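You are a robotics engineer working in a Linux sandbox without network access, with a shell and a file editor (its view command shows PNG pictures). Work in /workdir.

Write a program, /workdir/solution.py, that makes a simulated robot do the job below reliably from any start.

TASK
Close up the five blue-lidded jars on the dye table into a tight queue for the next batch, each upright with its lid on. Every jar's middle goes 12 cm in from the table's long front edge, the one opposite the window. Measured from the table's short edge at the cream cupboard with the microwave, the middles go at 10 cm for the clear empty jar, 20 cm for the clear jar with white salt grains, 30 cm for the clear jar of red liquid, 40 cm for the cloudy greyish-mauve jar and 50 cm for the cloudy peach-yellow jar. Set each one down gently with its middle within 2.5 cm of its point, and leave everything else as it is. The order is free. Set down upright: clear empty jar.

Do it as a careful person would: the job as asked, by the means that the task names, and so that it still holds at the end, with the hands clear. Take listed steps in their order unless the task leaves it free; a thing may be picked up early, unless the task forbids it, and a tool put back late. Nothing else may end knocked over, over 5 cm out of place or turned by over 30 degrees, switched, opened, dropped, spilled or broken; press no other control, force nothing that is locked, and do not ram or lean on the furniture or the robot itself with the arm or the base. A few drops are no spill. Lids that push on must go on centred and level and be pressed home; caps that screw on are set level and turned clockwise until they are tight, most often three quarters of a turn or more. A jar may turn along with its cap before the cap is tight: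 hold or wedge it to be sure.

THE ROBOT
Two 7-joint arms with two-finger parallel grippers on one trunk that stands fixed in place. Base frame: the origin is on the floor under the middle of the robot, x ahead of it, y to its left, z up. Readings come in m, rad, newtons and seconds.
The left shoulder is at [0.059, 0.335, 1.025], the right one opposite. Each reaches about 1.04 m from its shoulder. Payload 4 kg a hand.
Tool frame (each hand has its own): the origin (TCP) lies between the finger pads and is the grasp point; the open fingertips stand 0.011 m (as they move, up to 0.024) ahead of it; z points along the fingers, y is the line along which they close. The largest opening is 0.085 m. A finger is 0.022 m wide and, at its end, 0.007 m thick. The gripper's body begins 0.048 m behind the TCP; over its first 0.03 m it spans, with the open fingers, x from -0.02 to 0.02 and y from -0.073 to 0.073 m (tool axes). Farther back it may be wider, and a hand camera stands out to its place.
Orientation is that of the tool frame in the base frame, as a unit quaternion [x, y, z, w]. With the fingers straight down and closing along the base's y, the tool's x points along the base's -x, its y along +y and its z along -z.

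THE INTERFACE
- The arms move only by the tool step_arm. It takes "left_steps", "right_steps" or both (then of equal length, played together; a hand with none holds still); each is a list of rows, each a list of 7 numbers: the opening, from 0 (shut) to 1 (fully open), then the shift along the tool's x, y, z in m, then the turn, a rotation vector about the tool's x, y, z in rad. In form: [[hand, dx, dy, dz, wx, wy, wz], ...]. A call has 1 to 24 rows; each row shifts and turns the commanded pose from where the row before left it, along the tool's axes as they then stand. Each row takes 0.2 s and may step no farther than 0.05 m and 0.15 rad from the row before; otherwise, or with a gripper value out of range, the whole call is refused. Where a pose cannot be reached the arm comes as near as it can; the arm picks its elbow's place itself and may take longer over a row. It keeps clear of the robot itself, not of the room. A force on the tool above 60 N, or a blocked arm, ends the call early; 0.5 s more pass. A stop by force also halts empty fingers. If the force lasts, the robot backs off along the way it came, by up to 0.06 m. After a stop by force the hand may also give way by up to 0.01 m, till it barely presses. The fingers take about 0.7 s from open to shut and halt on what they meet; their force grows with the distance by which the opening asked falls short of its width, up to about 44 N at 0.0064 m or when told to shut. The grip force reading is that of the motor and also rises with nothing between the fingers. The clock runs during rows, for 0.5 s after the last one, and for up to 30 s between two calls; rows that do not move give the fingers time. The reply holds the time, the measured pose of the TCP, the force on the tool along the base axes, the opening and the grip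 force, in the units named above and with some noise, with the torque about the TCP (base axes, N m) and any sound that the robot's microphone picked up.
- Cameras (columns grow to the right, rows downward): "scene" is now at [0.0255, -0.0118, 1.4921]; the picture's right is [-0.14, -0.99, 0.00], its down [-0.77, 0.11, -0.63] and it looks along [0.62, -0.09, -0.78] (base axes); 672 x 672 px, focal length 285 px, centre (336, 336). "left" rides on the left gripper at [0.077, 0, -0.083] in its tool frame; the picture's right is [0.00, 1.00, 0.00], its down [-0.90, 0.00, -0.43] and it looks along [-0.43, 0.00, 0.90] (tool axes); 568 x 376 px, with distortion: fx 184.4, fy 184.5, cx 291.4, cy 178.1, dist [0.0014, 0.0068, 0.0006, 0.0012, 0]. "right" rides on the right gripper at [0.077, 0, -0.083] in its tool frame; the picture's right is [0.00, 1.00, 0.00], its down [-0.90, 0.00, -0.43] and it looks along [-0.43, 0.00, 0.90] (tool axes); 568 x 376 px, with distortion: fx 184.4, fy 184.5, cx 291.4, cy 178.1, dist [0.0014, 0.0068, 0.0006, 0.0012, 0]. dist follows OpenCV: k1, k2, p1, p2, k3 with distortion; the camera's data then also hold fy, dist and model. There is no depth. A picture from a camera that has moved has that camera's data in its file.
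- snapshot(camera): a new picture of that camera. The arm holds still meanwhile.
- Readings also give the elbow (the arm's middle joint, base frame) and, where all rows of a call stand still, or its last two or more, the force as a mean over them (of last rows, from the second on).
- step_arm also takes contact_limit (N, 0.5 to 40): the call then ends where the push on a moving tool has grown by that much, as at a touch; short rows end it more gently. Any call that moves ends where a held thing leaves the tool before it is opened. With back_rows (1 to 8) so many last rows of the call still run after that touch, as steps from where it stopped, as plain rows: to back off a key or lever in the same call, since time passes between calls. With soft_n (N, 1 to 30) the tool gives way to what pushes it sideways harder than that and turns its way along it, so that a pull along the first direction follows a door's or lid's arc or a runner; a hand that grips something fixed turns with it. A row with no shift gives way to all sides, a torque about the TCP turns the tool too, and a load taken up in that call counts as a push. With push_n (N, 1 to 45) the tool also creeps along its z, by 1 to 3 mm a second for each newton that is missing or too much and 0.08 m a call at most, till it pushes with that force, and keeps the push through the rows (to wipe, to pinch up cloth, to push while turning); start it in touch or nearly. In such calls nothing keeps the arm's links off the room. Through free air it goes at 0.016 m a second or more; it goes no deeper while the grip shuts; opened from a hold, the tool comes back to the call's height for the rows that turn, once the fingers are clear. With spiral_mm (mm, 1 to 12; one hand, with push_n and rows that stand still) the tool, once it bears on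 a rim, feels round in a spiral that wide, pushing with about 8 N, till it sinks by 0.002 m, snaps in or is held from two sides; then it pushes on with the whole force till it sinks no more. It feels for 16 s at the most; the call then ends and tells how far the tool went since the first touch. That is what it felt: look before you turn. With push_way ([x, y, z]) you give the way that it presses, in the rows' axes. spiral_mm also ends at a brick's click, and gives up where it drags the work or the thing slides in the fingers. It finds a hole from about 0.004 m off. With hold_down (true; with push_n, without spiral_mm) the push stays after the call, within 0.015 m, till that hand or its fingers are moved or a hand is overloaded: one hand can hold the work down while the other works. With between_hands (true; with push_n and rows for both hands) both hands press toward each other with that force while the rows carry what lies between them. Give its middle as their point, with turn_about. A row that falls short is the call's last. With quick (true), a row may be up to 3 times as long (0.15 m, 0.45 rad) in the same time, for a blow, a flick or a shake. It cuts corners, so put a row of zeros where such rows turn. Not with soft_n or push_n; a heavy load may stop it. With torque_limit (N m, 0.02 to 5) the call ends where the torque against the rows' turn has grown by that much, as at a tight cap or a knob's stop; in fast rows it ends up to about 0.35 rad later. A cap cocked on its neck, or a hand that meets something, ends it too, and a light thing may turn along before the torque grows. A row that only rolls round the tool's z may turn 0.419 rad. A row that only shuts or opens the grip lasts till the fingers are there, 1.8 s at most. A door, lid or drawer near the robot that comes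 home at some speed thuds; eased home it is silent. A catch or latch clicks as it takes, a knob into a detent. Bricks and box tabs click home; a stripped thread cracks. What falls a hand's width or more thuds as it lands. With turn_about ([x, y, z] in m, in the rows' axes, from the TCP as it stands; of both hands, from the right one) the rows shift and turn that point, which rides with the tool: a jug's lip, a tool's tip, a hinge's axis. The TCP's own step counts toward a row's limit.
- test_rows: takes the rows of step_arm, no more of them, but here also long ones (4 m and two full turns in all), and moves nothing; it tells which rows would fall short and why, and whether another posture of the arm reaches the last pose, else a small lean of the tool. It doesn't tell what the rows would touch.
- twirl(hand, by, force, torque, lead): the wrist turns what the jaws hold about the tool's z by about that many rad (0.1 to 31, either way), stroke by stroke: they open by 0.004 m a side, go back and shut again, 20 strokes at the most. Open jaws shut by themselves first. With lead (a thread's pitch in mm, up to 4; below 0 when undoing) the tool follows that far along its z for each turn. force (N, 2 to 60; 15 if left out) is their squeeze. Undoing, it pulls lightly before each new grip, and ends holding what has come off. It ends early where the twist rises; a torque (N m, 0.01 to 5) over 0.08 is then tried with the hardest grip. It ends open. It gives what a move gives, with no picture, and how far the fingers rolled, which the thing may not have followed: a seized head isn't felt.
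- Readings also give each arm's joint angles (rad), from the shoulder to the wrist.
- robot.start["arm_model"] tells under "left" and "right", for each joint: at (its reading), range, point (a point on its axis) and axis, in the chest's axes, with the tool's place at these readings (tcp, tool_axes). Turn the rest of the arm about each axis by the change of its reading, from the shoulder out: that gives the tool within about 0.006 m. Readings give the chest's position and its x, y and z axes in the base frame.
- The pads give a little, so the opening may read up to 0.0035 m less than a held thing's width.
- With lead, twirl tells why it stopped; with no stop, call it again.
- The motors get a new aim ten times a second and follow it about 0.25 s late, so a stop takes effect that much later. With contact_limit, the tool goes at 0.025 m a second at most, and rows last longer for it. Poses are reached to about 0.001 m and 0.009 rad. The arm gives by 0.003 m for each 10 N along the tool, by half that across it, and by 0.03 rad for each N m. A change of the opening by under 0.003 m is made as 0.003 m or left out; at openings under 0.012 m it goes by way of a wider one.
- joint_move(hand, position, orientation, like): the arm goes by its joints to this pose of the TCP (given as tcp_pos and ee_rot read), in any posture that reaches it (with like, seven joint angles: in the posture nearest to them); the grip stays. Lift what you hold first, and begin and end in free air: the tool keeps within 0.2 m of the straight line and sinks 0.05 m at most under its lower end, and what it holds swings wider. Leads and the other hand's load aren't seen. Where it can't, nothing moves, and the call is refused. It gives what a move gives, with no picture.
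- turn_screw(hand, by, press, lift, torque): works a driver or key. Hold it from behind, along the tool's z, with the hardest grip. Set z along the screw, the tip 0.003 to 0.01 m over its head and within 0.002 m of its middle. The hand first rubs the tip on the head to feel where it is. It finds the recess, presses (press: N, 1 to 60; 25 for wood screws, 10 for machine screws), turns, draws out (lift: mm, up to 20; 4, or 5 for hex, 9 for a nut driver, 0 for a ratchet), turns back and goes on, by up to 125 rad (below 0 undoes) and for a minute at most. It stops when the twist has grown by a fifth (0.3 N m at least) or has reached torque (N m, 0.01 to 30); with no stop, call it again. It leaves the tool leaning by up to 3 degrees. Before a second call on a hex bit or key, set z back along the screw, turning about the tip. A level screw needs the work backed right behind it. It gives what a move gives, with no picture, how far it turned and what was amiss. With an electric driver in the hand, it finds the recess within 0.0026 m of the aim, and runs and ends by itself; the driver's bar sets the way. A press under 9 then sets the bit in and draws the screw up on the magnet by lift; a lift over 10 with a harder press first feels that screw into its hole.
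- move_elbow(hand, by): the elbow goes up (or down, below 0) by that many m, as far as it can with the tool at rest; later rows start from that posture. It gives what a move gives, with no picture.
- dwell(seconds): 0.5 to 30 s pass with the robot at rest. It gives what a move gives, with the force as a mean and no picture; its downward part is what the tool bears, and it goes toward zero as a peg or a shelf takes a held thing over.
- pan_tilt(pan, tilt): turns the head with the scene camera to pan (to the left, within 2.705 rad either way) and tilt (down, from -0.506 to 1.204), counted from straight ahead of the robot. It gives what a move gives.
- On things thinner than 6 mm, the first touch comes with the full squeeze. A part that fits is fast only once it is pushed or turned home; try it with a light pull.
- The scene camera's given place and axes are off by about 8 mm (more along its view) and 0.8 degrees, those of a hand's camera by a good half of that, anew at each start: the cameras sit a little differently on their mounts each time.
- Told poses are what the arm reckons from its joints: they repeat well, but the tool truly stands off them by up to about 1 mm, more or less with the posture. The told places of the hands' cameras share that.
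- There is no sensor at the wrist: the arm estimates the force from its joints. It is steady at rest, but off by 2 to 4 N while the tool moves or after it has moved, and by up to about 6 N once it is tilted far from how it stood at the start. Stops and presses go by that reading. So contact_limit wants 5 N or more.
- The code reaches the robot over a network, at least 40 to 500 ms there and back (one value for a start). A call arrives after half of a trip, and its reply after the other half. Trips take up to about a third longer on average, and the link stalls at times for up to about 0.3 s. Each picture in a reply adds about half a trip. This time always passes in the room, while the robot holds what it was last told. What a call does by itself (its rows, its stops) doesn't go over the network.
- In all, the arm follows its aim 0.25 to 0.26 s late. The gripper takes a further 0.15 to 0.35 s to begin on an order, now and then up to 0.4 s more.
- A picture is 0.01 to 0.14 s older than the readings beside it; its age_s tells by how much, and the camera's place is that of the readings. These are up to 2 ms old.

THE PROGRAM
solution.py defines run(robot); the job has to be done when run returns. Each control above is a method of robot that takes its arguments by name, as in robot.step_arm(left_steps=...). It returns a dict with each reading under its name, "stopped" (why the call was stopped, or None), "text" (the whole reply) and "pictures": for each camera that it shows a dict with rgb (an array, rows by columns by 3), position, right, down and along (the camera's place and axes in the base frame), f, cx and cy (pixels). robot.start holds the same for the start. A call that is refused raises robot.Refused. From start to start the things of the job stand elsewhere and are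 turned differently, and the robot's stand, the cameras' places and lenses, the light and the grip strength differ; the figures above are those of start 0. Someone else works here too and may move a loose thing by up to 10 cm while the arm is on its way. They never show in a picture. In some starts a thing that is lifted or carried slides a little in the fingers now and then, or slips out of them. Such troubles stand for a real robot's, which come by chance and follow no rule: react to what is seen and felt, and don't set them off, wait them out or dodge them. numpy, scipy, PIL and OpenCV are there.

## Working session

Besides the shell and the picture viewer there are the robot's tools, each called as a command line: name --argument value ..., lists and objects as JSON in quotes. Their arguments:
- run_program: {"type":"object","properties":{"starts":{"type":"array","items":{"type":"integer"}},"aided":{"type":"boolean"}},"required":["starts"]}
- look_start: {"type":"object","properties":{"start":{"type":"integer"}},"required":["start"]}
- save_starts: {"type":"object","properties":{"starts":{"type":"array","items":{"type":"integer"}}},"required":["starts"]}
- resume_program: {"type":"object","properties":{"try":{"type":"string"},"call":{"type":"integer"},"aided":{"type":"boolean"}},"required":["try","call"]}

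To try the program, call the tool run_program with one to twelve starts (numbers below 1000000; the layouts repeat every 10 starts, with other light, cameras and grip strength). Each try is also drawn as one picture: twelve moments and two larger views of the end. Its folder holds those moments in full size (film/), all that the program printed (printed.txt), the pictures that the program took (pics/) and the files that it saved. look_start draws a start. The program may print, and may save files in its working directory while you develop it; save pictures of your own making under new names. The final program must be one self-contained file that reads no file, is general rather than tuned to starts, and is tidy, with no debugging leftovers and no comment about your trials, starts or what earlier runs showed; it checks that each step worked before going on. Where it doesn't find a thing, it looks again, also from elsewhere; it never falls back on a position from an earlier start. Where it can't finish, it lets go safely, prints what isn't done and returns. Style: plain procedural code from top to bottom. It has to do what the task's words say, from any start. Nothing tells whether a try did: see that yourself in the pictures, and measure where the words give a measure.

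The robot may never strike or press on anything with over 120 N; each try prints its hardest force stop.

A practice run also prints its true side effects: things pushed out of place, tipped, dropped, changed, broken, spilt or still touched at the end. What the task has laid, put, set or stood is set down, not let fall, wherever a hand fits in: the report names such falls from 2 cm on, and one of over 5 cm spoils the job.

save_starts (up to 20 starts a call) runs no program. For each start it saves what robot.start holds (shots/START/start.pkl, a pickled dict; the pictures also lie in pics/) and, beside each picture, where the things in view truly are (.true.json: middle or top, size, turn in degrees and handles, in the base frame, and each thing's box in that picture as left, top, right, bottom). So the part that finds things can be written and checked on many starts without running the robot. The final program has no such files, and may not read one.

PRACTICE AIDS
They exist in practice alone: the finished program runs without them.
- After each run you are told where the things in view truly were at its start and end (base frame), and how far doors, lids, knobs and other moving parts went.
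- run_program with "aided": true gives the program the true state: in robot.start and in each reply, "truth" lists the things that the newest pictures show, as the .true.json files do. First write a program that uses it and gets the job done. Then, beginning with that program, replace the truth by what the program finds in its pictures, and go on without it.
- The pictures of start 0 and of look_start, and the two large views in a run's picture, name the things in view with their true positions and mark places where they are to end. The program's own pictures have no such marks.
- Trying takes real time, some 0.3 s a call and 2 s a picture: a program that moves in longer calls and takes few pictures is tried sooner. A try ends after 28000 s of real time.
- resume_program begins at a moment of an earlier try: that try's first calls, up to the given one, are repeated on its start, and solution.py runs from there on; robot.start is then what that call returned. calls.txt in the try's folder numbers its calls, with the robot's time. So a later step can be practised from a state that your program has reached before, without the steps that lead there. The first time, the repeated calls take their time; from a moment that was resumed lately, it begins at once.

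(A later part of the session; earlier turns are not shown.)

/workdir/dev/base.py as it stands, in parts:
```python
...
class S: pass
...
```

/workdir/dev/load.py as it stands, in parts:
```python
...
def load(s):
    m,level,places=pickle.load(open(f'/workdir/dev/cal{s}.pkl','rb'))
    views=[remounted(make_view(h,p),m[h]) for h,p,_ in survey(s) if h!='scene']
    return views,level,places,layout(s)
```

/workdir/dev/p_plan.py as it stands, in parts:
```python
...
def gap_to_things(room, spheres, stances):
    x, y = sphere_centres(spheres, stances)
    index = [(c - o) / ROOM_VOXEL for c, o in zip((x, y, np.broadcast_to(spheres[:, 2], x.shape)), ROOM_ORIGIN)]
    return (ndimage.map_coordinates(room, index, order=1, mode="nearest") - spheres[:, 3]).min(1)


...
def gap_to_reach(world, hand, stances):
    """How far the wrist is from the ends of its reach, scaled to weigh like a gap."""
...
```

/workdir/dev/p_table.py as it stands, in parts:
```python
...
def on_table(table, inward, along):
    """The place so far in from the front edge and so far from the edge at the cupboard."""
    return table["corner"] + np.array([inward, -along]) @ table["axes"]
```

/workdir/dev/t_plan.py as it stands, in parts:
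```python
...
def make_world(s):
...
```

```bash
cd /workdir; cat dev/p_table.py dev/p_kind.py dev/p_things.py
```

```text
# ---------------------------------------------------------------- the table

def mosaic(views, grid):
    """The median colour over all views at each point of a grid, lids left out; NaN if unseen."""
    layers = []
    for view in views:
        pixels = project(view, grid)
        seen = (sample(view["clear"], pixels) > 0.99) & (sample(view["blue"], pixels) < LID_BLUE)
        layers.append(np.where(seen[..., None], sample(view["rgb"], pixels), np.nan))
    layers = np.sort(layers, axis=0)
    count = np.isfinite(layers).sum(0)
    return np.take_along_axis(layers, count[None] // 2, 0)[0]


def rise(profile):
    """How much a profile steps up at each place, both sharply and for good."""
    score = np.zeros(len(profile))
    for width in (3, 15):
        score += ndimage.correlate1d(profile, np.sign(np.arange(-width, width + 1)) / width) / 2
    return score


def find_table(views, height):
    """The front left corner and the axes (inward, leftward) of the table, or None.

    The table is told from the floor before it by its dye stains.
    """
    cell, rounded_rim = 0.002, 0.012
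    xs, ys = np.arange(0.3, 0.95, cell), np.arange(-0.55, 0.65, cell)
    colour = np.log(mosaic(views, level_grid(xs, ys, height - rounded_rim)) + 10)
    hue = colour - colour.mean(2, keepdims=True)
    floor = np.nanmedian(hue[:45].reshape(-1, 3), 0)
    stain = np.clip((np.nan_to_num(np.linalg.norm(hue - floor, axis=2)) - 0.04) / 0.12, 0, 1)
    middle = np.array([xs.mean(), ys.mean()])
    offsets = level_grid(xs, ys, 0)[..., :2] - middle

    def squared(angle):
        axes = np.array([[np.cos(angle), np.sin(angle)], [-np.sin(angle), np.cos(angle)]])
        return axes, sample(stain, ((offsets @ axes + middle - [xs[0], ys[0]]) / cell)[..., ::-1])

    angle = 0.0
    for span in (20, 2):
        angles = angle + np.radians(np.linspace(-span, span, 21))
        angle = angles[np.argmax([rise(squared(a)[1].mean(1)).max() for a in angles])]
    axes, square = squared(angle)
    front = rise(square.mean(1))
    row = front.argmax()
    side = -rise(square[row + 10:row + 85].mean(0))
    column = side.argmax()
    if front[row] < 0.2 or side[column] < 0.3:
        return None
    return {"corner": middle + offsets[row, column] @ axes, "axes": axes, "height": height}


def on_table(table, inward, along):
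    """The place so far in from the front edge and so far from the edge at the cupboard."""
    return table["corner"] + np.array([inward, -along]) @ table["axes"]


# ---------------------------------------------------------------- what is in the jars

# Red over green and green over blue, as logarithms, through the side of each jar.
TINTS = {"empty": (0.03, -0.09), "salt": (0.02, -0.09), "red": (0.37, -0.13),
         "mauve": (0.12, -0.14), "peach": (0.19, 0.10)}
GRAIN_OF_SALT = -4.75


def hidden(view, points, places, height):
    """Which points lie behind the hand, a lid or the body of a jar at one of these places."""
    pixels = project(view, points)[None]
    hide = (sample(view["clear"], pixels)[0] < 0.99) | (sample(view["blue"], pixels)[0] > LID_BLUE)
    for z in height + np.linspace(0.02, JAR_HEIGHT, 6):
        share = (z - points[:, 2:]) / (view["position"][2] - points[:, 2:])
        crossing = (points + share * (view["position"] - points))[:, :2]
        for place in places:
            hide |= np.linalg.norm(crossing - place, axis=1) < LID_RADIUS + 0.003
    return hide


def contents(views, place, others, height):
    """Tint and graininess at the bottom of the jar at `place`; NaN for what no view shows."""
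    spots = level_grid(*[np.linspace(-0.02, 0.02, 21)] * 2, 0).reshape(-1, 3)
    spots = spots[np.linalg.norm(spots, axis=1) <= 0.02] + np.r_[place, height + 0.004]
    tints, grains = [], []
    for view in views:
        shown = ~hidden(view, spots, others, height)
        if shown.mean() < 0.5 or np.linalg.norm(spots[0] - view["position"]) > 0.62:
            continue
        pixels = project(view, spots[shown])[None]
        tints.append(-np.diff(np.log(np.median(sample(view["rgb"], pixels)[0], 0) + 10)))
        smooth = np.log(cv2.GaussianBlur(view["rgb"], (0, 0), 0.8) + 10)
        label = (smooth[..., 0] - smooth[..., 2] > 0.12) | (smooth[..., 0] > np.log(220))
        bare = sample(cv2.dilate(label.astype(np.float32), np.ones((5, 5))), pixels) == 0
        if bare.sum() > 0.3 * len(spots):
            bright = smooth.mean(2)
            detail = sample(bright - cv2.medianBlur(bright, 5), pixels)[bare]
            grains.append(np.log(np.abs(detail).mean() + 1e-4))
    tint = np.median(tints, 0) if tints else np.full(2, np.nan)
    return tint, np.percentile(grains, 15) if grains else np.nan


def name_jars(views, places, height, known):
    """Give each place a kind. Returns the jars and the kinds that are in doubt.

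    A jar that still stands where a known one stood keeps that one's kind.
    """
    kinds = list(QUEUE)
    cost = np.zeros((len(places), len(kinds)))
    for i, place in enumerate(places):
        tint, grain = contents(views, place, np.delete(places, i, 0), height)
        DEBUG("contents", place, tint, grain)
        for k, kind in enumerate(kinds):
            cost[i, k] = np.nan_to_num(np.linalg.norm(tint - TINTS[kind]) / 0.05, nan=2)
            if kind in ("empty", "salt"):
                grainy = np.nan_to_num(np.clip(2 * (grain - GRAIN_OF_SALT), -1.5, 1.5))
                cost[i, k] += -grainy if kind == "salt" else grainy
            if kind in known and np.linalg.norm(known[kind] - place) < 0.01:
                cost[i, k] -= 10
    rows, columns = linear_sum_assignment(cost)
    doubtful = []
    for i, k in zip(rows, columns):
        barred = cost.copy()
        barred[i, k] = 1e3
        if barred[linear_sum_assignment(barred)].sum() - cost[rows, columns].sum() < 1.5:
            doubtful.append(kinds[k])
    return {kinds[k]: places[i] for i, k in zip(rows, columns)}, doubtful


# ---------------------------------------------------------------- other things on the table

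ROOM_ORIGIN = np.array([0.15, -0.95, 0.0])
ROOM_VOXEL = 0.005
ROOM_SHAPE = (210, 360, 70)


def agreement(views, images, xs, ys, z):
    """How well the views' edges coincide on the level plane at height z (0 to about 1)."""
    coarse = level_grid(xs.reshape(-1, 4).mean(1), ys.reshape(-1, 4).mean(1), z)
    total, squares, count = 0, 0, 0
    for view, image in zip(views, images):
        flat = sample(image, cv2.resize(project(view, coarse).astype(np.float32), None, fx=4, fy=4))
        seen = cv2.erode((flat[..., 3] > 0.99).astype(np.float32), None)
        colour = np.ascontiguousarray(flat[..., :3])
        edges = np.dstack([cv2.Sobel(colour, -1, 1, 0), cv2.Sobel(colour, -1, 0, 1)])
        energy = np.einsum("ijk,ijk->ij", edges, edges)
        gain = seen / np.sqrt(cv2.GaussianBlur(energy * seen, (0, 0), 1.5) + 0.09)
        total, squares, count = total + edges * gain[..., None], squares + energy * gain ** 2, count + seen
    pairs = np.einsum("ijk,ijk->ij", total, total) - squares
    return cv2.GaussianBlur(pairs / np.maximum(count * (count - 1), 40), (0, 0), 1.2)


def standing_points(views, table):
    """Points on whatever stands above the table top, by stereo over all views, with their scores."""
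    cell = 0.0025
    xs = table["corner"][0] - 0.06 + cell * np.arange(256)
    ys = table["corner"][1] - 1.05 + cell * np.arange(512)
    zs = table["height"] + np.arange(-0.016, 0.245, 0.008)
    images = [np.dstack([np.log(cv2.GaussianBlur(view["rgb"], (0, 0), 0.8) + 10), view["clear"]])
              for view in views]
    volume = np.array([agreement(views, images, xs, ys, z) for z in zs])
    k, i, j = np.nonzero(volume > 0.3)
    points, score = np.column_stack([xs[i], ys[j], zs[k]]), volume[k, i, j]

    # A real point is the best match along its line of sight in most of the views.
    wins, seen = np.zeros(len(score)), np.zeros(len(score))
    for view in views:
        column, row = np.round(project(view, points)).astype(int).T
        best = np.zeros_like(view["clear"])
        shown = (row >= 0) & (row < best.shape[0]) & (column >= 0) & (column < best.shape[1])
        shown[shown] = view["clear"][row[shown], column[shown]] > 0
        at = row[shown], column[shown]
        np.maximum.at(best, at, score[shown])
        wins[shown] += score[shown] > 0.8 * cv2.dilate(best, None)[at]
        seen += shown
    inward = (points[:, :2] - table["corner"]) @ table["axes"][0]
    real = (wins > 0.6 * seen) & (points[:, 2] > table["height"] + 0.035) & (inward > 0.045)
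    return points[real] - [0, 0, table["height"]], score[real]


def free_room(points, places):
    """Distance to the nearest thing that is not a jar, for each voxel over the table."""
    for place in places:
        near = np.linalg.norm(points[:, :2] - place, axis=1) < LID_RADIUS + 0.012
        points = points[~(near & (points[:, 2] < JAR_HEIGHT + 0.04))]
    tops = np.zeros(ROOM_SHAPE[:2], np.float32)
    i, j = np.clip(np.round((points - ROOM_ORIGIN) / ROOM_VOXEL).astype(int)[:, :2], 0,
                   np.subtract(tops.shape, 1)).T
    np.maximum.at(tops, (i, j), points[:, 2])
    # A bottle shows mainly by its nozzle and cap, which are slimmer than its body.
    wider = cv2.dilate(np.where(tops > 0.19, tops, 0), cv2.getStructuringElement(cv2.MORPH_ELLIPSE, (9, 9)))
    tops = np.maximum(tops, wider)
    solid = (ROOM_VOXEL * np.arange(ROOM_SHAPE[2]) <= tops[..., None]) & (tops[..., None] > 0)
    if not solid.any():
        return np.ones(ROOM_SHAPE, np.float32)
    return (ndimage.distance_transform_edt(~solid) * ROOM_VOXEL).astype(np.float32)
```

```bash
cd /workdir; cat dev/p_plan.py; cat dev/base.py dev/data.py dev/load.py dev/t_plan.py; cat solution.py
```

```text
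# ---------------------------------------------------------------- the hand's shape and reach

PITCH = np.radians(25)
GRASP_HEIGHT = 0.058
GRASP_SHORT = 0.008
ENTRY = 0.045
CARRY_LIFT = 0.012
WRIST_BEHIND = 0.31


def tool_axes(yaw, pitch=PITCH):
    """The tool's axes with the fingers heading `yaw`, dipped by `pitch`, the camera on top."""
    z = np.array([np.cos(yaw) * np.cos(pitch), np.sin(yaw) * np.cos(pitch), -np.sin(pitch)])
    y = np.array([np.sin(yaw), -np.cos(yaw), 0.0])
    return np.column_stack([np.cross(y, z), y, z])


def grasp_pose(stance, height, back=0.0, up=0.0):
    """The tool's pose for a stance (x and y of the jar, yaw of the hand), drawn back and raised."""
    x, y, yaw = stance
    axes = tool_axes(yaw)
    position = [x - GRASP_SHORT * np.cos(yaw), y - GRASP_SHORT * np.sin(yaw), height + GRASP_HEIGHT + up]
    return position - back * axes[:, 2], axes


def hand_spheres(opening, back, up):
    """Spheres (x, y, z, radius) that fill the hand, for a jar at the origin and no yaw."""
    half, ahead = opening / 2, 0.28 * (0.085 - opening)
    spheres = [(0, 0, z, 0.041) for z in np.arange(-0.095, -0.26, -0.025)]
    spheres += [(0, 0, -0.28, 0.05), (0, 0, -WRIST_BEHIND, 0.058), (0.085, 0, -0.1, 0.025)]
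    for side in (-1, 1):
        spheres.append((0.06, side * 0.03, -0.15, 0.025))
        for edge in (-1, 1):
            spheres += [(edge * 0.005, side * (half + 0.006), z + ahead, 0.007) for z in (0.004, -0.01, -0.024)]
            spheres += [(edge * 0.008, side * (half + 0.021), z + ahead, 0.01) for z in (-0.044, -0.058)]
            spheres += [(edge * 0.008, side * (0.04 + half / 2), z, 0.01) for z in (-0.072, -0.088)]
    spheres = np.array(spheres)
    position, axes = grasp_pose((0, 0, 0), 0, back, up)
    return np.column_stack([position + spheres[:, :3] @ axes.T, spheres[:, 3]])


CARRYING = np.vstack([hand_spheres(0.0675, 0, CARRY_LIFT / 2),
                      (0, 0, 0.09, LID_RADIUS), (0, 0, 0.04, 0.033)])
REACHING_IN = np.vstack([hand_spheres(0.085, back, 0) for back in np.linspace(0, ENTRY, 5)]
                        + [hand_spheres(0.085, ENTRY, up) for up in np.arange(0.012, 0.16, 0.012)])


def sphere_centres(spheres, stances):
    x, y, yaw = np.asarray(stances, np.float32).T[:, :, None]
    ahead, aside = spheres[:, :2].astype(np.float32).T
    cos, sin = np.cos(yaw), np.sin(yaw)
    return x + ahead * cos - aside * sin, y + ahead * sin + aside * cos


def gap_to_things(room, spheres, stances):
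    x, y = sphere_centres(spheres, stances)
    index = [(c - o) / ROOM_VOXEL for c, o in zip((x, y, np.broadcast_to(spheres[:, 2], x.shape)), ROOM_ORIGIN)]
    return (ndimage.map_coordinates(room, index, order=1, mode="nearest") - spheres[:, 3]).min(1)


def gap_to_jar(place, spheres, stances):
    x, y = sphere_centres(spheres, stances)
    out = np.hypot(x - np.float32(place[0]), y - np.float32(place[1]))
    z, radius = spheres[:, 2:].astype(np.float32).T
    neck = JAR_HEIGHT - LID_HEIGHT
    off_lid = np.maximum(np.maximum(z - JAR_HEIGHT, neck - z), 0)
    to_lid = np.hypot(np.maximum(out - LID_RADIUS, 0), off_lid)
    to_wall = np.where(z < neck, out - FOOT_RADIUS - (NECK_RADIUS - FOOT_RADIUS) * z / neck, 1)
    return (np.minimum(to_lid, to_wall) - radius).min(1)


def gap_to_reach(world, hand, stances):
    """How far the wrist is from the ends of its reach, scaled to weigh like a gap."""
    position, axes = grasp_pose((0, 0, 0), world["table"]["height"])
    wrist = position - WRIST_BEHIND * axes[:, 2]
    x, y = (c[:, 0] for c in sphere_centres(wrist[None], stances))
    shoulder = world["shoulders"][hand]
    span = np.sqrt((x - shoulder[0]) ** 2 + (y - shoulder[1]) ** 2 + (wrist[2] - shoulder[2]) ** 2)
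    across = y * np.sign(shoulder[1]) + 0.2
    return np.min([span - 0.275, 0.7 - span, x - 0.24, across], 0) / 3


def gap(world, hand, spheres, stances, others):
    gaps = [gap_to_things(world["room"], spheres, stances), gap_to_reach(world, hand, stances)]
    return np.min(gaps + [gap_to_jar(place, spheres, stances) for place in others], 0)


def tightness(gaps, least):
    """A cost that grows as a gap closes and is infinite under the least one allowed."""
    return np.where(gaps < least, np.inf, (np.maximum(0.025 - gaps, 0) / 0.01) ** 2)


# ---------------------------------------------------------------- planning

STEP = 0.01
YAWS = np.radians(np.arange(-75, 76, 15))
AT_GOAL = 0.012


def stance_grid(world):
    """All stances over the table's front part, the links between them and their fixed gaps."""
    table = world["table"]
    inward, along, yaw = np.meshgrid(np.arange(3, 50) * STEP, np.arange(3, 100) * STEP, YAWS, indexing="ij")
    places = table["corner"] + np.column_stack([inward.ravel(), -along.ravel()]) @ table["axes"]
    stances = np.column_stack([places, yaw.ravel()])
    number = np.pad(np.arange(len(stances)).reshape(yaw.shape), 1, mode="edge")
    moves = [(i, j, 0) for i in (-1, 0, 1) for j in (-1, 0, 1) if i or j] + [(0, 0, -1), (0, 0, 1)]
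    links = np.stack([np.roll(number, move, (0, 1, 2))[1:-1, 1:-1, 1:-1].ravel() for move in moves], 1)
    over_table = np.minimum(inward, along).ravel() - 0.02
    things = np.minimum(gap_to_things(world["room"], CARRYING, stances), over_table)
    return {"stances": stances, "links": links.astype(np.int32),
            "lengths": STEP * np.linalg.norm(np.multiply(moves, [1, 1, 2]), axis=1), "jar gaps": {},
            "gaps": {hand: np.minimum(things, gap_to_reach(world, hand, stances)) for hand in HANDS}}


def docks(world, hand, place, others, least):
    """The grid's stances round a place, and what it costs to reach in or draw back at each."""
    stances = world["grid"]["stances"]
    nodes = np.nonzero(np.linalg.norm(stances[:, :2] - place, axis=1) < 0.95 * STEP)[0]
    exact = np.column_stack([np.tile(place, (len(nodes), 1)), stances[nodes, 2]])
    cost = 0.08 * tightness(gap(world, hand, REACHING_IN, exact, others), least) + 0.04 * exact[:, 2] ** 2
    return nodes, cost + 3 * np.linalg.norm(stances[nodes, :2] - place, axis=1)


def plan_carry(world, hand, start, end, others, least):
    """The cheapest way to take a jar from start to end among the others: (cost, stances) or None."""
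    grid = world["grid"]
    if any(np.linalg.norm(end - place) < 2 * LID_RADIUS + least for place in others):
        return None
    sources, entering = docks(world, hand, start, others, least)
    targets, leaving = docks(world, hand, end, others, least)
    if not (np.isfinite(entering).any() and np.isfinite(leaving).any()):
        return None
    gaps = grid["gaps"][hand]
    for place in others:
        key = tuple(np.round(place, 3))
        if key not in grid["jar gaps"]:
            grid["jar gaps"][key] = gap_to_jar(place, CARRYING, grid["stances"]).astype(np.float32)
        gaps = np.minimum(gaps, grid["jar gaps"][key])
    toll = 0.5 + tightness(gaps, least)
    count, degree = grid["links"].shape
    graph = sparse.csr_matrix((
        np.r_[(toll[grid["links"]] * grid["lengths"]).ravel(), entering + STEP * toll[sources]],
        np.r_[grid["links"].ravel(), sources],
        np.r_[np.arange(count + 1) * degree, count * degree + len(sources)]), (count + 1, count + 1))
    costs, previous = dijkstra(graph, indices=count, return_predecessors=True, limit=20)
    totals = costs[targets] + leaving
    if not np.isfinite(totals.min()):
        return None
    nodes = [targets[totals.argmin()]]
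    while previous[nodes[-1]] != count:
        nodes.append(previous[nodes[-1]])
    path = grid["stances"][nodes[::-1]]
    path = np.vstack([np.r_[start, path[0, 2]], path, np.r_[end, path[-1, 2]]])
    path[1:-1] = ndimage.gaussian_filter1d(path, 1.2, axis=0, mode="nearest")[1:-1]
    if gap(world, hand, CARRYING, path, others).min() < least - 0.003:
        return None
    return totals.min(), path


def parking_places(world, jars):
    """A few free places, well away from the queue and from the jars, to put a jar aside."""
    stances = world["grid"]["stances"]
    places = stances[:, :2]
    room = np.maximum(*world["grid"]["gaps"].values())
    taken = np.array(list(jars.values()) + list(world["goals"].values()))
    apart = np.linalg.norm(places[:, None] - taken, axis=2).min(1)
    score = np.where(room > 0.025, np.minimum(apart, 0.2), 0) - 0.2 * (places - taken[-1]) @ world["table"]["axes"][0]
    score[(apart < 0.1) | (room < 0.025)] = -np.inf
    chosen = []
    while len(chosen) < 5 and np.isfinite(score.max()):
        chosen.append(places[score.argmax()])
        score[np.linalg.norm(places - chosen[-1], axis=1) < 0.12] = -np.inf
    return chosen


def misplaced(world, jars):
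    return [kind for kind, place in jars.items() if np.linalg.norm(place - world["goals"][kind]) > AT_GOAL]


def plan_moves(world, least, budget):
    """Search for the moves that bring every jar to its goal, putting some aside first if need be.

    Returns the moves (kind, hand, stances) and whether they do the whole job.
    """
    ticket = itertools.count()
    queue = [(0.0, next(ticket), 0.0, world["jars"], [], None)]
    parking = parking_places(world, world["jars"])
    expanded, best = set(), (len(misplaced(world, world["jars"])), [])
    while queue and budget > 0:
        _, _, cost, jars, moves, untried = heapq.heappop(queue)
        if untried is not None:
            kind, end = untried
            others = [place for other, place in jars.items() if other != kind]
            after = dict(jars, **{kind: end})
            for hand in HANDS:
                if not moves and (kind, hand) in world["barred"]:
                    continue
                carry = plan_carry(world, hand, jars[kind], end, others, least)
                if carry is not None:
                    total = cost + 1 + carry[0]
                    heapq.heappush(queue, (total + 1.5 * len(misplaced(world, after)), next(ticket),
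                                           total, after, moves + [(kind, hand, carry[1])], None))
                    budget -= 1
            budget -= 0.2
            continue
        todo = misplaced(world, jars)
        arrangement = tuple(np.round(list(jars.values()), 3).ravel())
        if not todo:
            return moves, True
        if arrangement in expanded:
            continue
        expanded.add(arrangement)
        if len(todo) < best[0]:
            best = len(todo), moves
        for kind in jars:
            ends = [] if any(move[0] == kind for move in moves) else list(parking)
            for end in ends + [world["goals"][kind]] * (kind in todo):
                left = len(misplaced(world, dict(jars, **{kind: end})))
                heapq.heappush(queue, (cost + 1.3 + 1.5 * left, next(ticket), cost, jars, moves, (kind, end)))
    return best[1], False


def next_move(world):
    """The first move of a plan with room to spare, or else of a tighter or a partial one."""
    for least in (0.004, 0.0):
        moves, whole = plan_moves(world, least, 400)
        DEBUG("plan", least, whole, [(k, h, np.round(p[0], 3).tolist(), np.round(p[-1], 3).tolist()) for k, h, p in moves])
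        if whole:
            break
    return moves[0] if moves else None
import numpy as np, pickle, time
from scipy.spatial.transform import Rotation as Rot

def pose_of(r, hand):
    return np.array(r[hand+'_tcp_pos'], float), Rot.from_quat(r[hand+'_ee_rot']).as_matrix()

def side_rot(yaw, pitch):
    z = np.array([np.cos(yaw)*np.cos(pitch), np.sin(yaw)*np.cos(pitch), -np.sin(pitch)])
    y = np.array([np.sin(yaw), -np.cos(yaw), 0.0])
    return np.column_stack([np.cross(y, z), y, z])

def rows_to(p, R, p1, R1, grip, step=0.04, turn=0.14):
    w = Rot.from_matrix(R.T @ R1).as_rotvec()
    n = int(max(1, np.ceil(np.linalg.norm(p1-p)/step), np.ceil(np.linalg.norm(w)/turn)))
    dR = Rot.from_rotvec(w/n).as_matrix()
    rows = []
    for i in range(n):
        rows.append([grip, *map(float, R.T @ (p1-p)/n), *map(float, w/n)])
        R = R @ dR
    return rows

class S: pass
def go(robot, hand, p1, R1, grip=1.0, step=0.04, **kw):
    p, R = pose_of(S.r, hand)
    rows = rows_to(p, R, np.array(p1, float), R1, grip, step)
    for i in range(0, len(rows), 24):
        S.r = robot.step_arm(**{hand+'_steps': rows[i:i+24]}, **kw)
    p, R = pose_of(S.r, hand)
    print(hand, 'to', np.round(p1,3), 'err', np.round(p-p1,4), 'rot', np.round(Rot.from_matrix(R.T@R1).magnitude(),3), S.r['stopped'], 'q', S.r[hand+'_joint angles'], 'elb', S.r[hand+'_elbow'], 't', S.r['time'], list(S.r['pictures']))
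    return S.r
import pickle, json, glob, numpy as np
NAMES={'empty dye jar':'empty','salt jar':'salt','washed scarlet jar':'red','fuchsia dye jar':'mauve','lemon yellow dye jar':'peach'}
def layout(s):
    T={}
    for k in (s%10, s%10+10):
        for c in ('scene','left','right'):
            for t in json.load(open(f'/workdir/shots/{k}/pics/000_{c}.true.json'))['things']:
                if t['name'] in NAMES: T[NAMES[t['name']]]=np.array(t['centre'][:2])
                if t['name']=='dyeing area': T['corner']=np.array(t['top'][:2])+[-0.37,0.52]
    return T
def survey(s):
    return pickle.load(open(glob.glob(f'/workdir/runs/006_start{s}/survey.pkl')[0],'rb'))
import sys,time; sys.path.insert(0,'/workdir/dev')
from data import *
exec(open('/workdir/dev/p_head.py').read()+open('/workdir/dev/p_cam.py').read())
np.set_printoptions(precision=3,suppress=True,linewidth=200)
def load(s):
    m,level,places=pickle.load(open(f'/workdir/dev/cal{s}.pkl','rb'))
    views=[remounted(make_view(h,p),m[h]) for h,p,_ in survey(s) if h!='scene']
    return views,level,places,layout(s)
exec(open('/workdir/dev/load.py').read())
for f in ('table','kind','things','plan'): exec(open(f'/workdir/dev/p_{f}.py').read())
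import os
def DEBUG(*a): pass
def make_world(s):
    fn=f'/tmp/world{s}.pkl'
    if not os.path.exists(fn):
        views,level,places,T=load(s)
        table=find_table(views,level-JAR_HEIGHT)
        jars,doubt=name_jars(views,places,table['height'],{})
        print(s,'ok' if all(np.linalg.norm(jars[k]-T[k])<0.01 for k in QUEUE) else 'WRONG',doubt)
        pts,sc=standing_points(views,table)
        pickle.dump((table,jars,pts,sc),open(fn,'wb'))
    table,jars,pts,sc=pickle.load(open(fn,'rb'))
    w={'table':table,'jars':jars,'barred':set(),'shoulders':{'left':np.array([0.059,0.335,1.025]),'right':np.array([0.059,-0.335,1.025])}}
    w['goals']={k:on_table(table,QUEUE_DEPTH,a) for k,a in QUEUE.items()}
    w['room']=free_room(pts[sc>0.46],list(jars.values()))
    w['grid']=stance_grid(w)
    return w
def show(w,moves):
    jars=dict(w['jars']); out=[]
    for k,h,p in moves:
        o=[v for kk,v in jars.items() if kk!=k]
        out.append(f"{k[0].upper()}{h[0]} {np.degrees(p[0,2]):.0f}>{np.degrees(p[-1,2]):.0f} g{gap(w,h,REACHING_IN,p[:1],o)[0]*1000:.0f}/{gap(w,h,CARRYING,p,o).min()*1000:.0f}/{gap(w,h,REACHING_IN,p[-1:],o)[0]*1000:.0f} L{np.linalg.norm(np.diff(p[:,:2],axis=0),axis=1).sum():.2f}"+('' if np.linalg.norm(p[-1,:2]-w['goals'][k])<0.001 else ' PARK'))
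        jars[k]=p[-1,:2]
    return ' | '.join(out)
if __name__=='__main__':
  for s in range(20,30):
    t=time.time(); w=make_world(s); t1=time.time()
    moves,whole=plan_moves(w,0.004,400)
    print(s,whole,round(t1-t,1),round(time.time()-t1,1),show(w,moves))
import numpy as np, pickle, time
from scipy.spatial.transform import Rotation as Rot

def pose_of(r, hand):
    return np.array(r[hand+'_tcp_pos'], float), Rot.from_quat(r[hand+'_ee_rot']).as_matrix()

def side_rot(yaw, pitch):
    z = np.array([np.cos(yaw)*np.cos(pitch), np.sin(yaw)*np.cos(pitch), -np.sin(pitch)])
    y = np.array([np.sin(yaw), -np.cos(yaw), 0.0])
    return np.column_stack([np.cross(y, z), y, z])

def rows_to(p, R, p1, R1, grip, step=0.04, turn=0.14):
    w = Rot.from_matrix(R.T @ R1).as_rotvec()
    n = int(max(1, np.ceil(np.linalg.norm(p1-p)/step), np.ceil(np.linalg.norm(w)/turn)))
    dR = Rot.from_rotvec(w/n).as_matrix()
    rows = []
    for i in range(n):
        rows.append([grip, *map(float, R.T @ (p1-p)/n), *map(float, w/n)])
        R = R @ dR
    return rows

class S: pass
def go(robot, hand, p1, R1, grip=1.0, step=0.04, **kw):
    p, R = pose_of(S.r, hand)
    rows = rows_to(p, R, np.array(p1, float), R1, grip, step)
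    for i in range(0, len(rows), 24):
        S.r = robot.step_arm(**{hand+'_steps': rows[i:i+24]}, **kw)
    p, R = pose_of(S.r, hand)
    print(hand, 'to', np.round(p1,3), 'err', np.round(p-p1,4), 'rot', np.round(Rot.from_matrix(R.T@R1).magnitude(),3), S.r['stopped'], 'q', S.r[hand+'_joint angles'], 'elb', S.r[hand+'_elbow'], 't', S.r['time'], list(S.r['pictures']))
    return S.r

def go2(robot, L, Rr, grip=1.0):
    a = pose_of(S.r,'left'); b = pose_of(S.r,'right')
    ra = rows_to(*a, np.array(L[0],float), L[1], grip); rb = rows_to(*b, np.array(Rr[0],float), Rr[1], grip)
    n = max(len(ra), len(rb))
    ra += [[grip,0,0,0,0,0,0]]*(n-len(ra)); rb += [[grip,0,0,0,0,0,0]]*(n-len(rb))
    for i in range(0,n,24):
        S.r = robot.step_arm(left_steps=ra[i:i+24], right_steps=rb[i:i+24])
    S.log.append([ (np.round(pose_of(S.r,h)[0]-t[0],3).tolist(), S.r[h+'_elbow'], S.r[h+'_joint angles']) for h,t in (('left',L),('right',Rr))])

def run(robot):
    S.r = robot.start
    D = np.radians
    shots=[]; S.log=[]
    for h,p in (('left',[0.47,0.32,1.13]),('right',[0.47,-0.16,1.13])):
        S.r = robot.joint_move(hand=h, position=p, orientation=list(Rot.from_matrix(side_rot(0,D(63))).as_quat()), like=[0,0.2,0,1.5,0,1.0,0])
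    plan = [((0.47,0.32,1.13,0,63),(0.47,-0.16,1.13,0,63)),
            ((0.47,0.16,1.13,0,63),(0.47,-0.32,1.13,0,63)),
            ((0.47,0.0,1.13,0,63),(0.47,-0.48,1.13,0,63)),
            ((0.66,0.0,1.13,-25,60),(0.66,-0.48,1.13,25,60)),
            ((0.68,0.16,1.13,0,60),(0.68,-0.32,1.13,0,60)),
            ((0.66,0.32,1.13,-25,60),(0.66,-0.16,1.13,25,60)),
            ((0.55,0.32,1.05,-10,42),(0.55,-0.16,1.05,10,42)),
            ((0.55,0.16,1.05,-10,42),(0.55,-0.32,1.05,10,42)),
            ((0.55,0.0,1.05,-10,42),(0.55,-0.48,1.05,10,42))]
    for l,r in plan:
        go2(robot, (l[:3], side_rot(D(l[3]),D(l[4]))), (r[:3], side_rot(D(r[3]),D(r[4]))))
        for h in ('left','right'):
            x = robot.snapshot(camera=h)
            shots.append((h, x['pictures'][h], x.get('truth')))
    go2(robot, ([0.40,0.55,1.12], side_rot(0.5,1.1)), ([0.40,-0.62,1.12], side_rot(-0.5,1.1)))
    x = robot.snapshot(camera='scene')
    shots.append(('scene', x['pictures']['scene'], x.get('truth')))
    pickle.dump(shots, open('survey.pkl','wb'))
    pickle.dump(S.log, open('log.pkl','wb'))
```

```bash
cd /workdir; python3 dev/t_plan.py; nproc
```

```text
20 True 1.2 1.2 Ml -15>-15 g27/31/44 L0.12 | Rl -30>-30 g58/20/23 L0.17 | Pr 30>30 g23/20/23 L0.13 | Sl -75>-30 g7/10/23 L0.36 | El -30>-30 g50/20/23 L0.19
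21 True 1.1 1.4 Rl 0>0 g40/25/25 L0.19 | Mr -30>45 g36/20/24 L0.24 | Pr -45>45 g29/19/23 L0.29 | Sl -60>-45 g9/9/23 L0.46 | El -30>-45 g30/20/27 L0.19
22 True 1.3 1.7 Mr 0>0 g37/37/41 L0.17 | Rl -30>-30 g25/20/23 L0.17 | El -30>-30 g64/32/32 L0.17 | Sl -15>0 g22/10/8 L0.59 | Pr -30>30 g38/20/23 L0.23
23 True 1.3 1.4 Ml -15>-15 g32/35/60 L0.10 | Pr 30>30 g41/20/23 L0.12 | Rl 15>-30 g28/20/23 L0.21 | Sl -60>-30 g4/4/23 L0.34 | El -30>-30 g38/20/23 L0.19
24 True 1.1 1.0 Ml -15>-15 g35/32/44 L0.11 | Rl -30>-30 g53/20/23 L0.15 | Pr 30>30 g30/20/23 L0.12 | Sl -60>-30 g8/14/23 L0.33 | El -30>-30 g62/20/23 L0.14
25 True 0.9 0.9 Ml -15>-15 g32/37/44 L0.16 | Pr 30>30 g32/20/23 L0.17 | Rl -15>-30 g36/20/23 L0.21 | Sl -30>-30 g14/12/23 L0.42 | El -30>-30 g26/20/23 L0.21
26 True 1.3 1.3 Rl 0>0 g60/41/41 L0.14 | Mr 15>30 g24/20/23 L0.17 | Pr -30>30 g32/20/23 L0.22 | Sl -60>-30 g6/8/23 L0.46 | El -30>-30 g50/20/23 L0.15
27 False 1.1 19.1 Rl 0>0 g64/41/41 L0.15 | Mr -15>30 g33/20/23 L0.12 | Sr 15>0 g20/10/8 L0.56 | Pr 30>30 g31/14/23 L0.22
28 True 1.4 0.7 Sl -45>-30 g22/22/25 L0.35 | Rr 30>30 g24/20/23 L0.15 | Mr 30>30 g30/20/23 L0.15 | El -30>-30 g59/20/23 L0.18 | Pr -30>30 g30/20/23 L0.23
29 True 1.2 1.3 Rl 0>0 g45/40/40 L0.18 | Mr 30>30 g27/20/23 L0.10 | Pr 30>30 g28/20/23 L0.18 | Sl -45>-30 g9/15/23 L0.38 | El -30>-30 g60/20/23 L0.16
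2
```

View /workdir/shots/7/pics/000_scene.png

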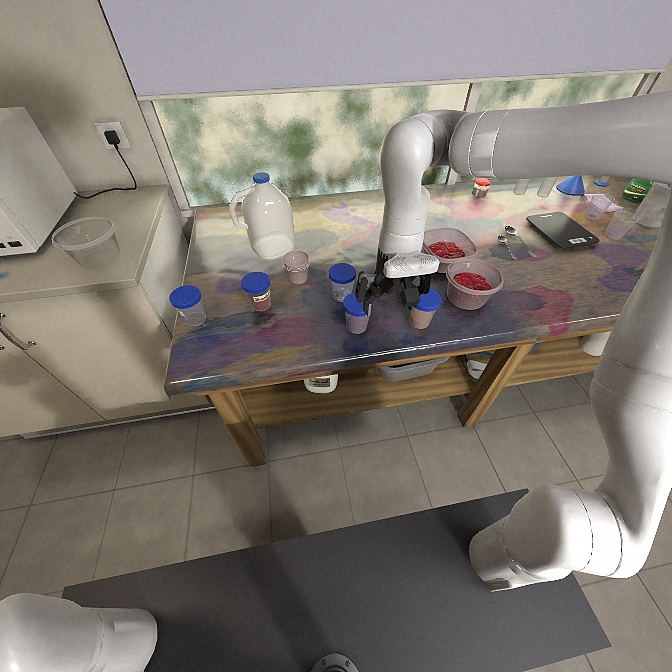

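```bash
cd /workdir; cat > /tmp/t1.py <<'EOF'
__name__='x'
exec(open('/workdir/dev/t_plan.py').read())
w=make_world(27)
print(w['jars'],w['table'])
p=w['jars']['empty']
o=[v for k,v in w['jars'].items() if k!='empty']
st=np.column_stack([np.tile(p,(len(YAWS),1)),YAWS])
for h in HANDS:
    print(h,gap_to_things(w['room'],REACHING_IN,st),gap_to_reach(w,h,st),gap_to_things(w['room'],CARRYING,st))
table,jars,pts,sc=pickle.load(open('/tmp/world27.pkl','rb'))
q=pts[(sc>0.46)&(np.linalg.norm(pts[:,:2]-p,axis=1)<0.15)&(np.linalg.norm(pts[:,:2]-p,axis=1)>0.052)]
print(len(q),q[:50])
EOF
python3 /tmp/t1.py
```

```text
{'red': array([0.783, 0.074]), 'salt': array([ 0.777, -0.177]), 'mauve': array([ 0.642, -0.193]), 'empty': array([0.758, 0.264]), 'peach': array([ 0.625, -0.375])} {'corner': array([0.532, 0.328]), 'axes': array([[ 1.,  0.],
       [-0.,  1.]]), 'height': np.float64(0.8009735543475297)}
left [ 0.006  0.004  0.001 -0.001 -0.     0.     0.003  0.003  0.004  0.004  0.004] [ 0.014  0.039  0.062  0.06   0.049  0.047  0.057  0.067  0.044  0.019 -0.005] [-0.039 -0.039 -0.039 -0.039 -0.039 -0.039 -0.039 -0.039 -0.039 -0.039 -0.039]
right [ 0.006  0.004  0.001 -0.001 -0.     0.     0.003  0.003  0.004  0.004  0.004] [-0.126 -0.105 -0.089 -0.069 -0.046 -0.021  0.004  0.02   0.022  0.015 -0.001] [-0.039 -0.039 -0.039 -0.039 -0.039 -0.039 -0.039 -0.039 -0.039 -0.039 -0.039]
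17 [[0.765 0.116 0.088]
 [0.767 0.116 0.088]
 [0.77  0.116 0.088]
 [0.77  0.118 0.088]
 [0.772 0.116 0.088]
 [0.772 0.118 0.088]
 [0.775 0.116 0.088]
 [0.775 0.118 0.088]
 [0.777 0.116 0.088]
 [0.777 0.118 0.088]
 [0.78  0.116 0.088]
 [0.78  0.118 0.088]
 [0.782 0.118 0.088]
 [0.785 0.118 0.088]
 [0.787 0.118 0.088]
 [0.79  0.118 0.088]
 [0.78  0.116 0.096]]
```

```bash
cd /workdir; cat > /tmp/t1.py <<'EOF'
__name__='x'
exec(open('/workdir/dev/t_plan.py').read())
for s in range(20,30):
    table,jars,pts,sc=pickle.load(open(f'/tmp/world{s}.pkl','rb'))
    for k,p in jars.items():
        m=(sc>0.46)&(np.linalg.norm(pts[:,:2]-p,axis=1)<0.06)&(pts[:,2]>0.12)
        if m.any(): print(s,k,m.sum(),np.column_stack([pts[m,:2]-p,pts[m,2],sc[m]])[:10])
EOF
python3 /tmp/t1.py
```

```text
27 empty 3 [[-0.018  0.002  0.192  0.487]
 [-0.018  0.004  0.192  0.512]
 [-0.018  0.007  0.192  0.469]]
```

```bash
cd /workdir; cat > /tmp/t1.py <<'EOF'
__name__='x'
exec(open('/workdir/dev/t_plan.py').read())
from scipy.spatial import cKDTree
from scipy.sparse.csgraph import connected_components
from PIL import Image, ImageDraw
ims=[]
for s in range(20,30):
    table,jars,pts,sc=pickle.load(open(f'/tmp/world{s}.pkl','rb'))
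    m=sc>0.46
    for p in jars.values():
        m&=~((np.linalg.norm(pts[:,:2]-p,axis=1)<0.052)&(pts[:,2]<0.135))
    P=pts[m]; S=sc[m]
    t=cKDTree(P); g=t.sparse_distance_matrix(t,0.015)
    n,l=connected_components(g)
    out=[]
    for i in range(n):
        c=P[l==i].mean(0)
        if (l==i).sum()<25: out.append(f"{(l==i).sum()}@{c[0]:.2f},{c[1]:.2f},{c[2]:.2f}({S[l==i].max():.2f})")
    print(s,' '.join(out))
    im=Image.new('RGB',(640,330),'white'); d=ImageDraw.Draw(im)
    f=lambda p:((table['corner'][1]+0.2-p[1])*500,320-(p[0]-table['corner'][0]+0.03)*500)
    for p in sorted(P,key=lambda p:p[2]):
        u,v=f(p); c=int(p[2]/0.25*255); d.ellipse([u-1,v-1,u+1,v+1],fill=(c,0,255-c) if p[2]<0.17 else (255,0,0))
    for k,p in jars.items():
        u,v=f(p); d.ellipse([u-20,v-20,u+20,v+20],outline='blue'); d.text((u-3,v-5),k[0].upper(),fill='black')
    for k,a in QUEUE.items():
        u,v=f(on_table(table,0.12,a)); d.ellipse([u-20,v-20,u+20,v+20],outline='green'); d.text((u-3,v-5),k[0],fill='green')
    u,v=f(table['corner']); d.line([(u,0),(u,v),(640,v)],fill='black'); d.text((5,5),str(s),fill='black')
    ims.append(im)
W=Image.new('RGB',(1280,330*5))
for i,im in enumerate(ims): W.paste(im,(640*(i%2),330*(i//2)))
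W.save('/tmp/maps.png')
EOF
python3 /tmp/t1.py
```

```text
20 9@0.63,-0.48,0.04(0.67) 1@0.83,-0.54,0.04(0.67) 2@0.68,-0.45,0.05(0.47) 10@0.79,-0.25,0.05(0.50) 17@0.87,-0.48,0.05(0.69) 16@0.90,-0.52,0.05(0.61) 1@0.71,-0.52,0.06(0.48) 4@0.94,-0.57,0.06(0.48) 7@0.86,-0.42,0.06(0.57) 21@0.79,-0.25,0.08(0.65) 23@0.88,-0.29,0.09(0.65) 23@1.03,0.20,0.10(0.58) 10@0.77,-0.48,0.11(0.76) 1@0.78,-0.28,0.12(0.46) 18@0.79,-0.32,0.14(0.54) 6@0.79,-0.28,0.17(0.51) 20@0.81,-0.34,0.20(0.65) 17@0.86,-0.30,0.20(0.55)
21 3@0.63,-0.69,0.05(0.47) 3@0.64,-0.72,0.04(0.48) 5@0.78,-0.55,0.04(0.64) 4@0.58,-0.52,0.05(0.60) 3@0.73,-0.32,0.06(0.48) 16@0.87,-0.63,0.06(0.58) 1@0.82,-0.47,0.06(0.46) 2@0.81,-0.48,0.07(0.49) 15@0.74,-0.30,0.08(0.58) 2@0.86,-0.53,0.08(0.48) 6@0.90,-0.59,0.08(0.51) 15@0.70,-0.50,0.10(0.74) 2@1.01,0.02,0.12(0.48) 17@0.74,-0.30,0.14(0.57) 7@1.00,0.06,0.14(0.54) 1@0.77,-0.30,0.14(0.47) 3@0.68,-0.44,0.15(0.49) 20@0.80,-0.34,0.16(0.64) 5@0.81,-0.34,0.18(0.56) 16@0.76,-0.39,0.20(0.56)
22 20@0.63,-0.43,0.04(0.76) 2@0.65,-0.42,0.04(0.47) 4@0.79,-0.31,0.05(0.47) 1@0.83,-0.49,0.04(0.59) 12@1.02,0.11,0.04(0.51) 1@0.90,-0.41,0.05(0.48) 13@1.03,0.11,0.07(0.49) 8@0.78,-0.30,0.08(0.52) 14@0.79,-0.20,0.08(0.56) 2@0.88,-0.01,0.08(0.47) 6@0.96,-0.43,0.08(0.55) 17@0.88,-0.23,0.09(0.71) 1@0.92,0.51,0.10(0.46) 6@0.77,-0.43,0.11(0.69) 6@0.79,-0.31,0.12(0.50) 1@1.06,0.14,0.12(0.48) 21@0.79,-0.24,0.14(0.61) 16@0.79,-0.31,0.14(0.58) 8@0.79,-0.27,0.14(0.52) 11@0.79,-0.20,0.14(0.57)
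23 2@1.08,-0.53,0.04(0.48) 3@0.96,-0.48,0.05(0.49) 8@0.99,-0.57,0.06(0.52) 3@0.84,-0.32,0.08(0.47) 3@0.98,-0.57,0.08(0.49) 13@0.85,-0.32,0.14(0.55) 10@0.84,-0.35,0.16(0.79) 12@0.85,-0.33,0.17(0.58) 1@0.89,-0.29,0.16(0.46) 4@0.91,-0.29,0.18(0.54) 21@0.86,-0.34,0.20(0.73)
24 11@0.63,-0.48,0.04(0.74) 4@0.68,-0.45,0.05(0.51) 2@0.83,-0.50,0.04(0.51) 16@0.79,-0.25,0.06(0.50) 18@0.87,-0.48,0.05(0.63) 8@0.90,-0.52,0.05(0.51) 3@0.85,-0.57,0.06(0.50) 24@1.02,0.19,0.07(0.56) 24@0.71,-0.57,0.08(0.59) 17@0.79,-0.25,0.08(0.61) 23@0.88,-0.29,0.09(0.59) 2@0.67,-0.57,0.09(0.47) 3@0.86,-0.18,0.10(0.47) 1@0.83,-0.18,0.11(0.46) 23@0.79,-0.29,0.14(0.63) 24@0.79,-0.32,0.14(0.56) 9@0.81,-0.33,0.20(0.57) 7@0.86,-0.29,0.20(0.53)
25 9@0.63,-0.48,0.04(0.72) 2@0.83,-0.50,0.04(0.56) 11@1.07,0.11,0.04(0.50) 1@0.68,-0.45,0.05(0.47) 15@0.87,-0.48,0.05(0.69) 16@0.90,-0.52,0.05(0.66) 2@0.90,-0.47,0.05(0.50) 3@0.77,-0.27,0.06(0.48) 2@0.95,-0.57,0.06(0.47) 23@0.79,-0.25,0.08(0.69) 7@0.86,-0.42,0.06(0.53) 5@1.02,0.02,0.07(0.47) 4@0.91,-0.57,0.07(0.47) 3@0.78,-0.28,0.08(0.49) 1@0.91,0.01,0.08(0.50) 1@0.98,-0.03,0.08(0.47) 1@0.66,-0.62,0.09(0.47) 21@0.88,-0.29,0.09(0.70) 2@0.77,-0.47,0.11(0.69) 2@0.79,-0.29,0.12(0.48) 13@0.79,-0.32,0.14(0.51) 19@0.81,-0.34,0.20(0.64) 1@0.86,-0.30,0.21(0.47)
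26 11@0.63,-0.48,0.04(0.70) 4@0.83,-0.54,0.04(0.69) 2@0.79,-0.25,0.05(0.46) 14@0.87,-0.48,0.05(0.69) 2@0.90,-0.48,0.05(0.47) 3@0.94,-0.57,0.06(0.48) 9@0.73,-0.51,0.06(0.52) 2@0.69,-0.45,0.08(0.49) 15@0.79,-0.25,0.08(0.64) 1@0.95,-0.55,0.08(0.46) 4@0.96,-0.51,0.08(0.50) 19@0.88,-0.29,0.09(0.71) 21@0.86,0.47,0.10(0.49) 10@0.77,-0.48,0.11(0.72) 1@0.78,-0.29,0.12(0.46) 21@0.79,-0.29,0.14(0.62) 19@0.79,-0.25,0.14(0.53) 6@0.79,-0.32,0.14(0.49) 1@0.79,-0.28,0.17(0.47) 18@0.81,-0.34,0.20(0.64) 18@0.86,-0.30,0.20(0.58)
27 1@0.63,-0.56,0.04(0.67) 21@0.99,0.06,0.04(0.52) 3@1.02,-0.61,0.04(0.47) 1@0.63,-0.54,0.05(0.62) 3@0.68,-0.50,0.05(0.50) 10@0.87,-0.53,0.05(0.52) 2@0.79,-0.57,0.06(0.46) 3@0.72,-0.62,0.07(0.49) 22@0.88,-0.33,0.08(0.59) 9@0.99,0.06,0.11(0.49) 23@0.80,-0.37,0.14(0.57) 1@0.88,-0.48,0.14(0.46) 13@0.84,-0.34,0.16(0.51) 5@0.80,-0.40,0.17(0.55) 2@0.80,-0.38,0.18(0.50) 3@0.74,0.27,0.19(0.51) 6@0.81,-0.38,0.20(0.50) 2@0.70,-0.36,0.21(0.49)
28 6@0.63,-0.53,0.04(0.58) 2@0.89,-0.53,0.04(0.49) 12@0.87,-0.53,0.05(0.54) 1@0.90,-0.54,0.05(0.48) 4@1.03,0.10,0.06(0.47) 2@1.03,0.10,0.07(0.47) 20@0.88,-0.34,0.09(0.52) 7@0.96,-0.58,0.08(0.50) 21@0.95,-0.55,0.09(0.52) 2@1.03,0.10,0.10(0.47) 1@0.61,-0.53,0.11(0.67) 16@0.77,-0.52,0.11(0.70) 8@1.06,0.12,0.12(0.66) 6@0.79,-0.37,0.14(0.50) 3@0.79,-0.38,0.16(0.47) 24@0.84,-0.35,0.16(0.69) 7@0.80,-0.37,0.18(0.48)
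29 5@0.63,-0.53,0.04(0.58) 18@0.78,-0.32,0.05(0.58) 3@0.83,-0.59,0.04(0.72) 1@0.89,-0.53,0.04(0.48) 16@1.02,0.11,0.04(0.53) 1@0.68,-0.50,0.05(0.47) 3@0.86,-0.52,0.06(0.51) 12@0.87,-0.32,0.08(0.53) 18@0.93,-0.61,0.08(0.55) 3@0.96,-0.57,0.08(0.48) 8@0.88,-0.35,0.09(0.53) 2@1.06,0.14,0.12(0.50) 16@0.79,-0.37,0.14(0.53) 20@0.84,-0.34,0.16(0.66) 1@0.79,-0.40,0.17(0.50) 1@0.80,-0.38,0.18(0.47) 21@0.80,-0.38,0.20(0.64)
```

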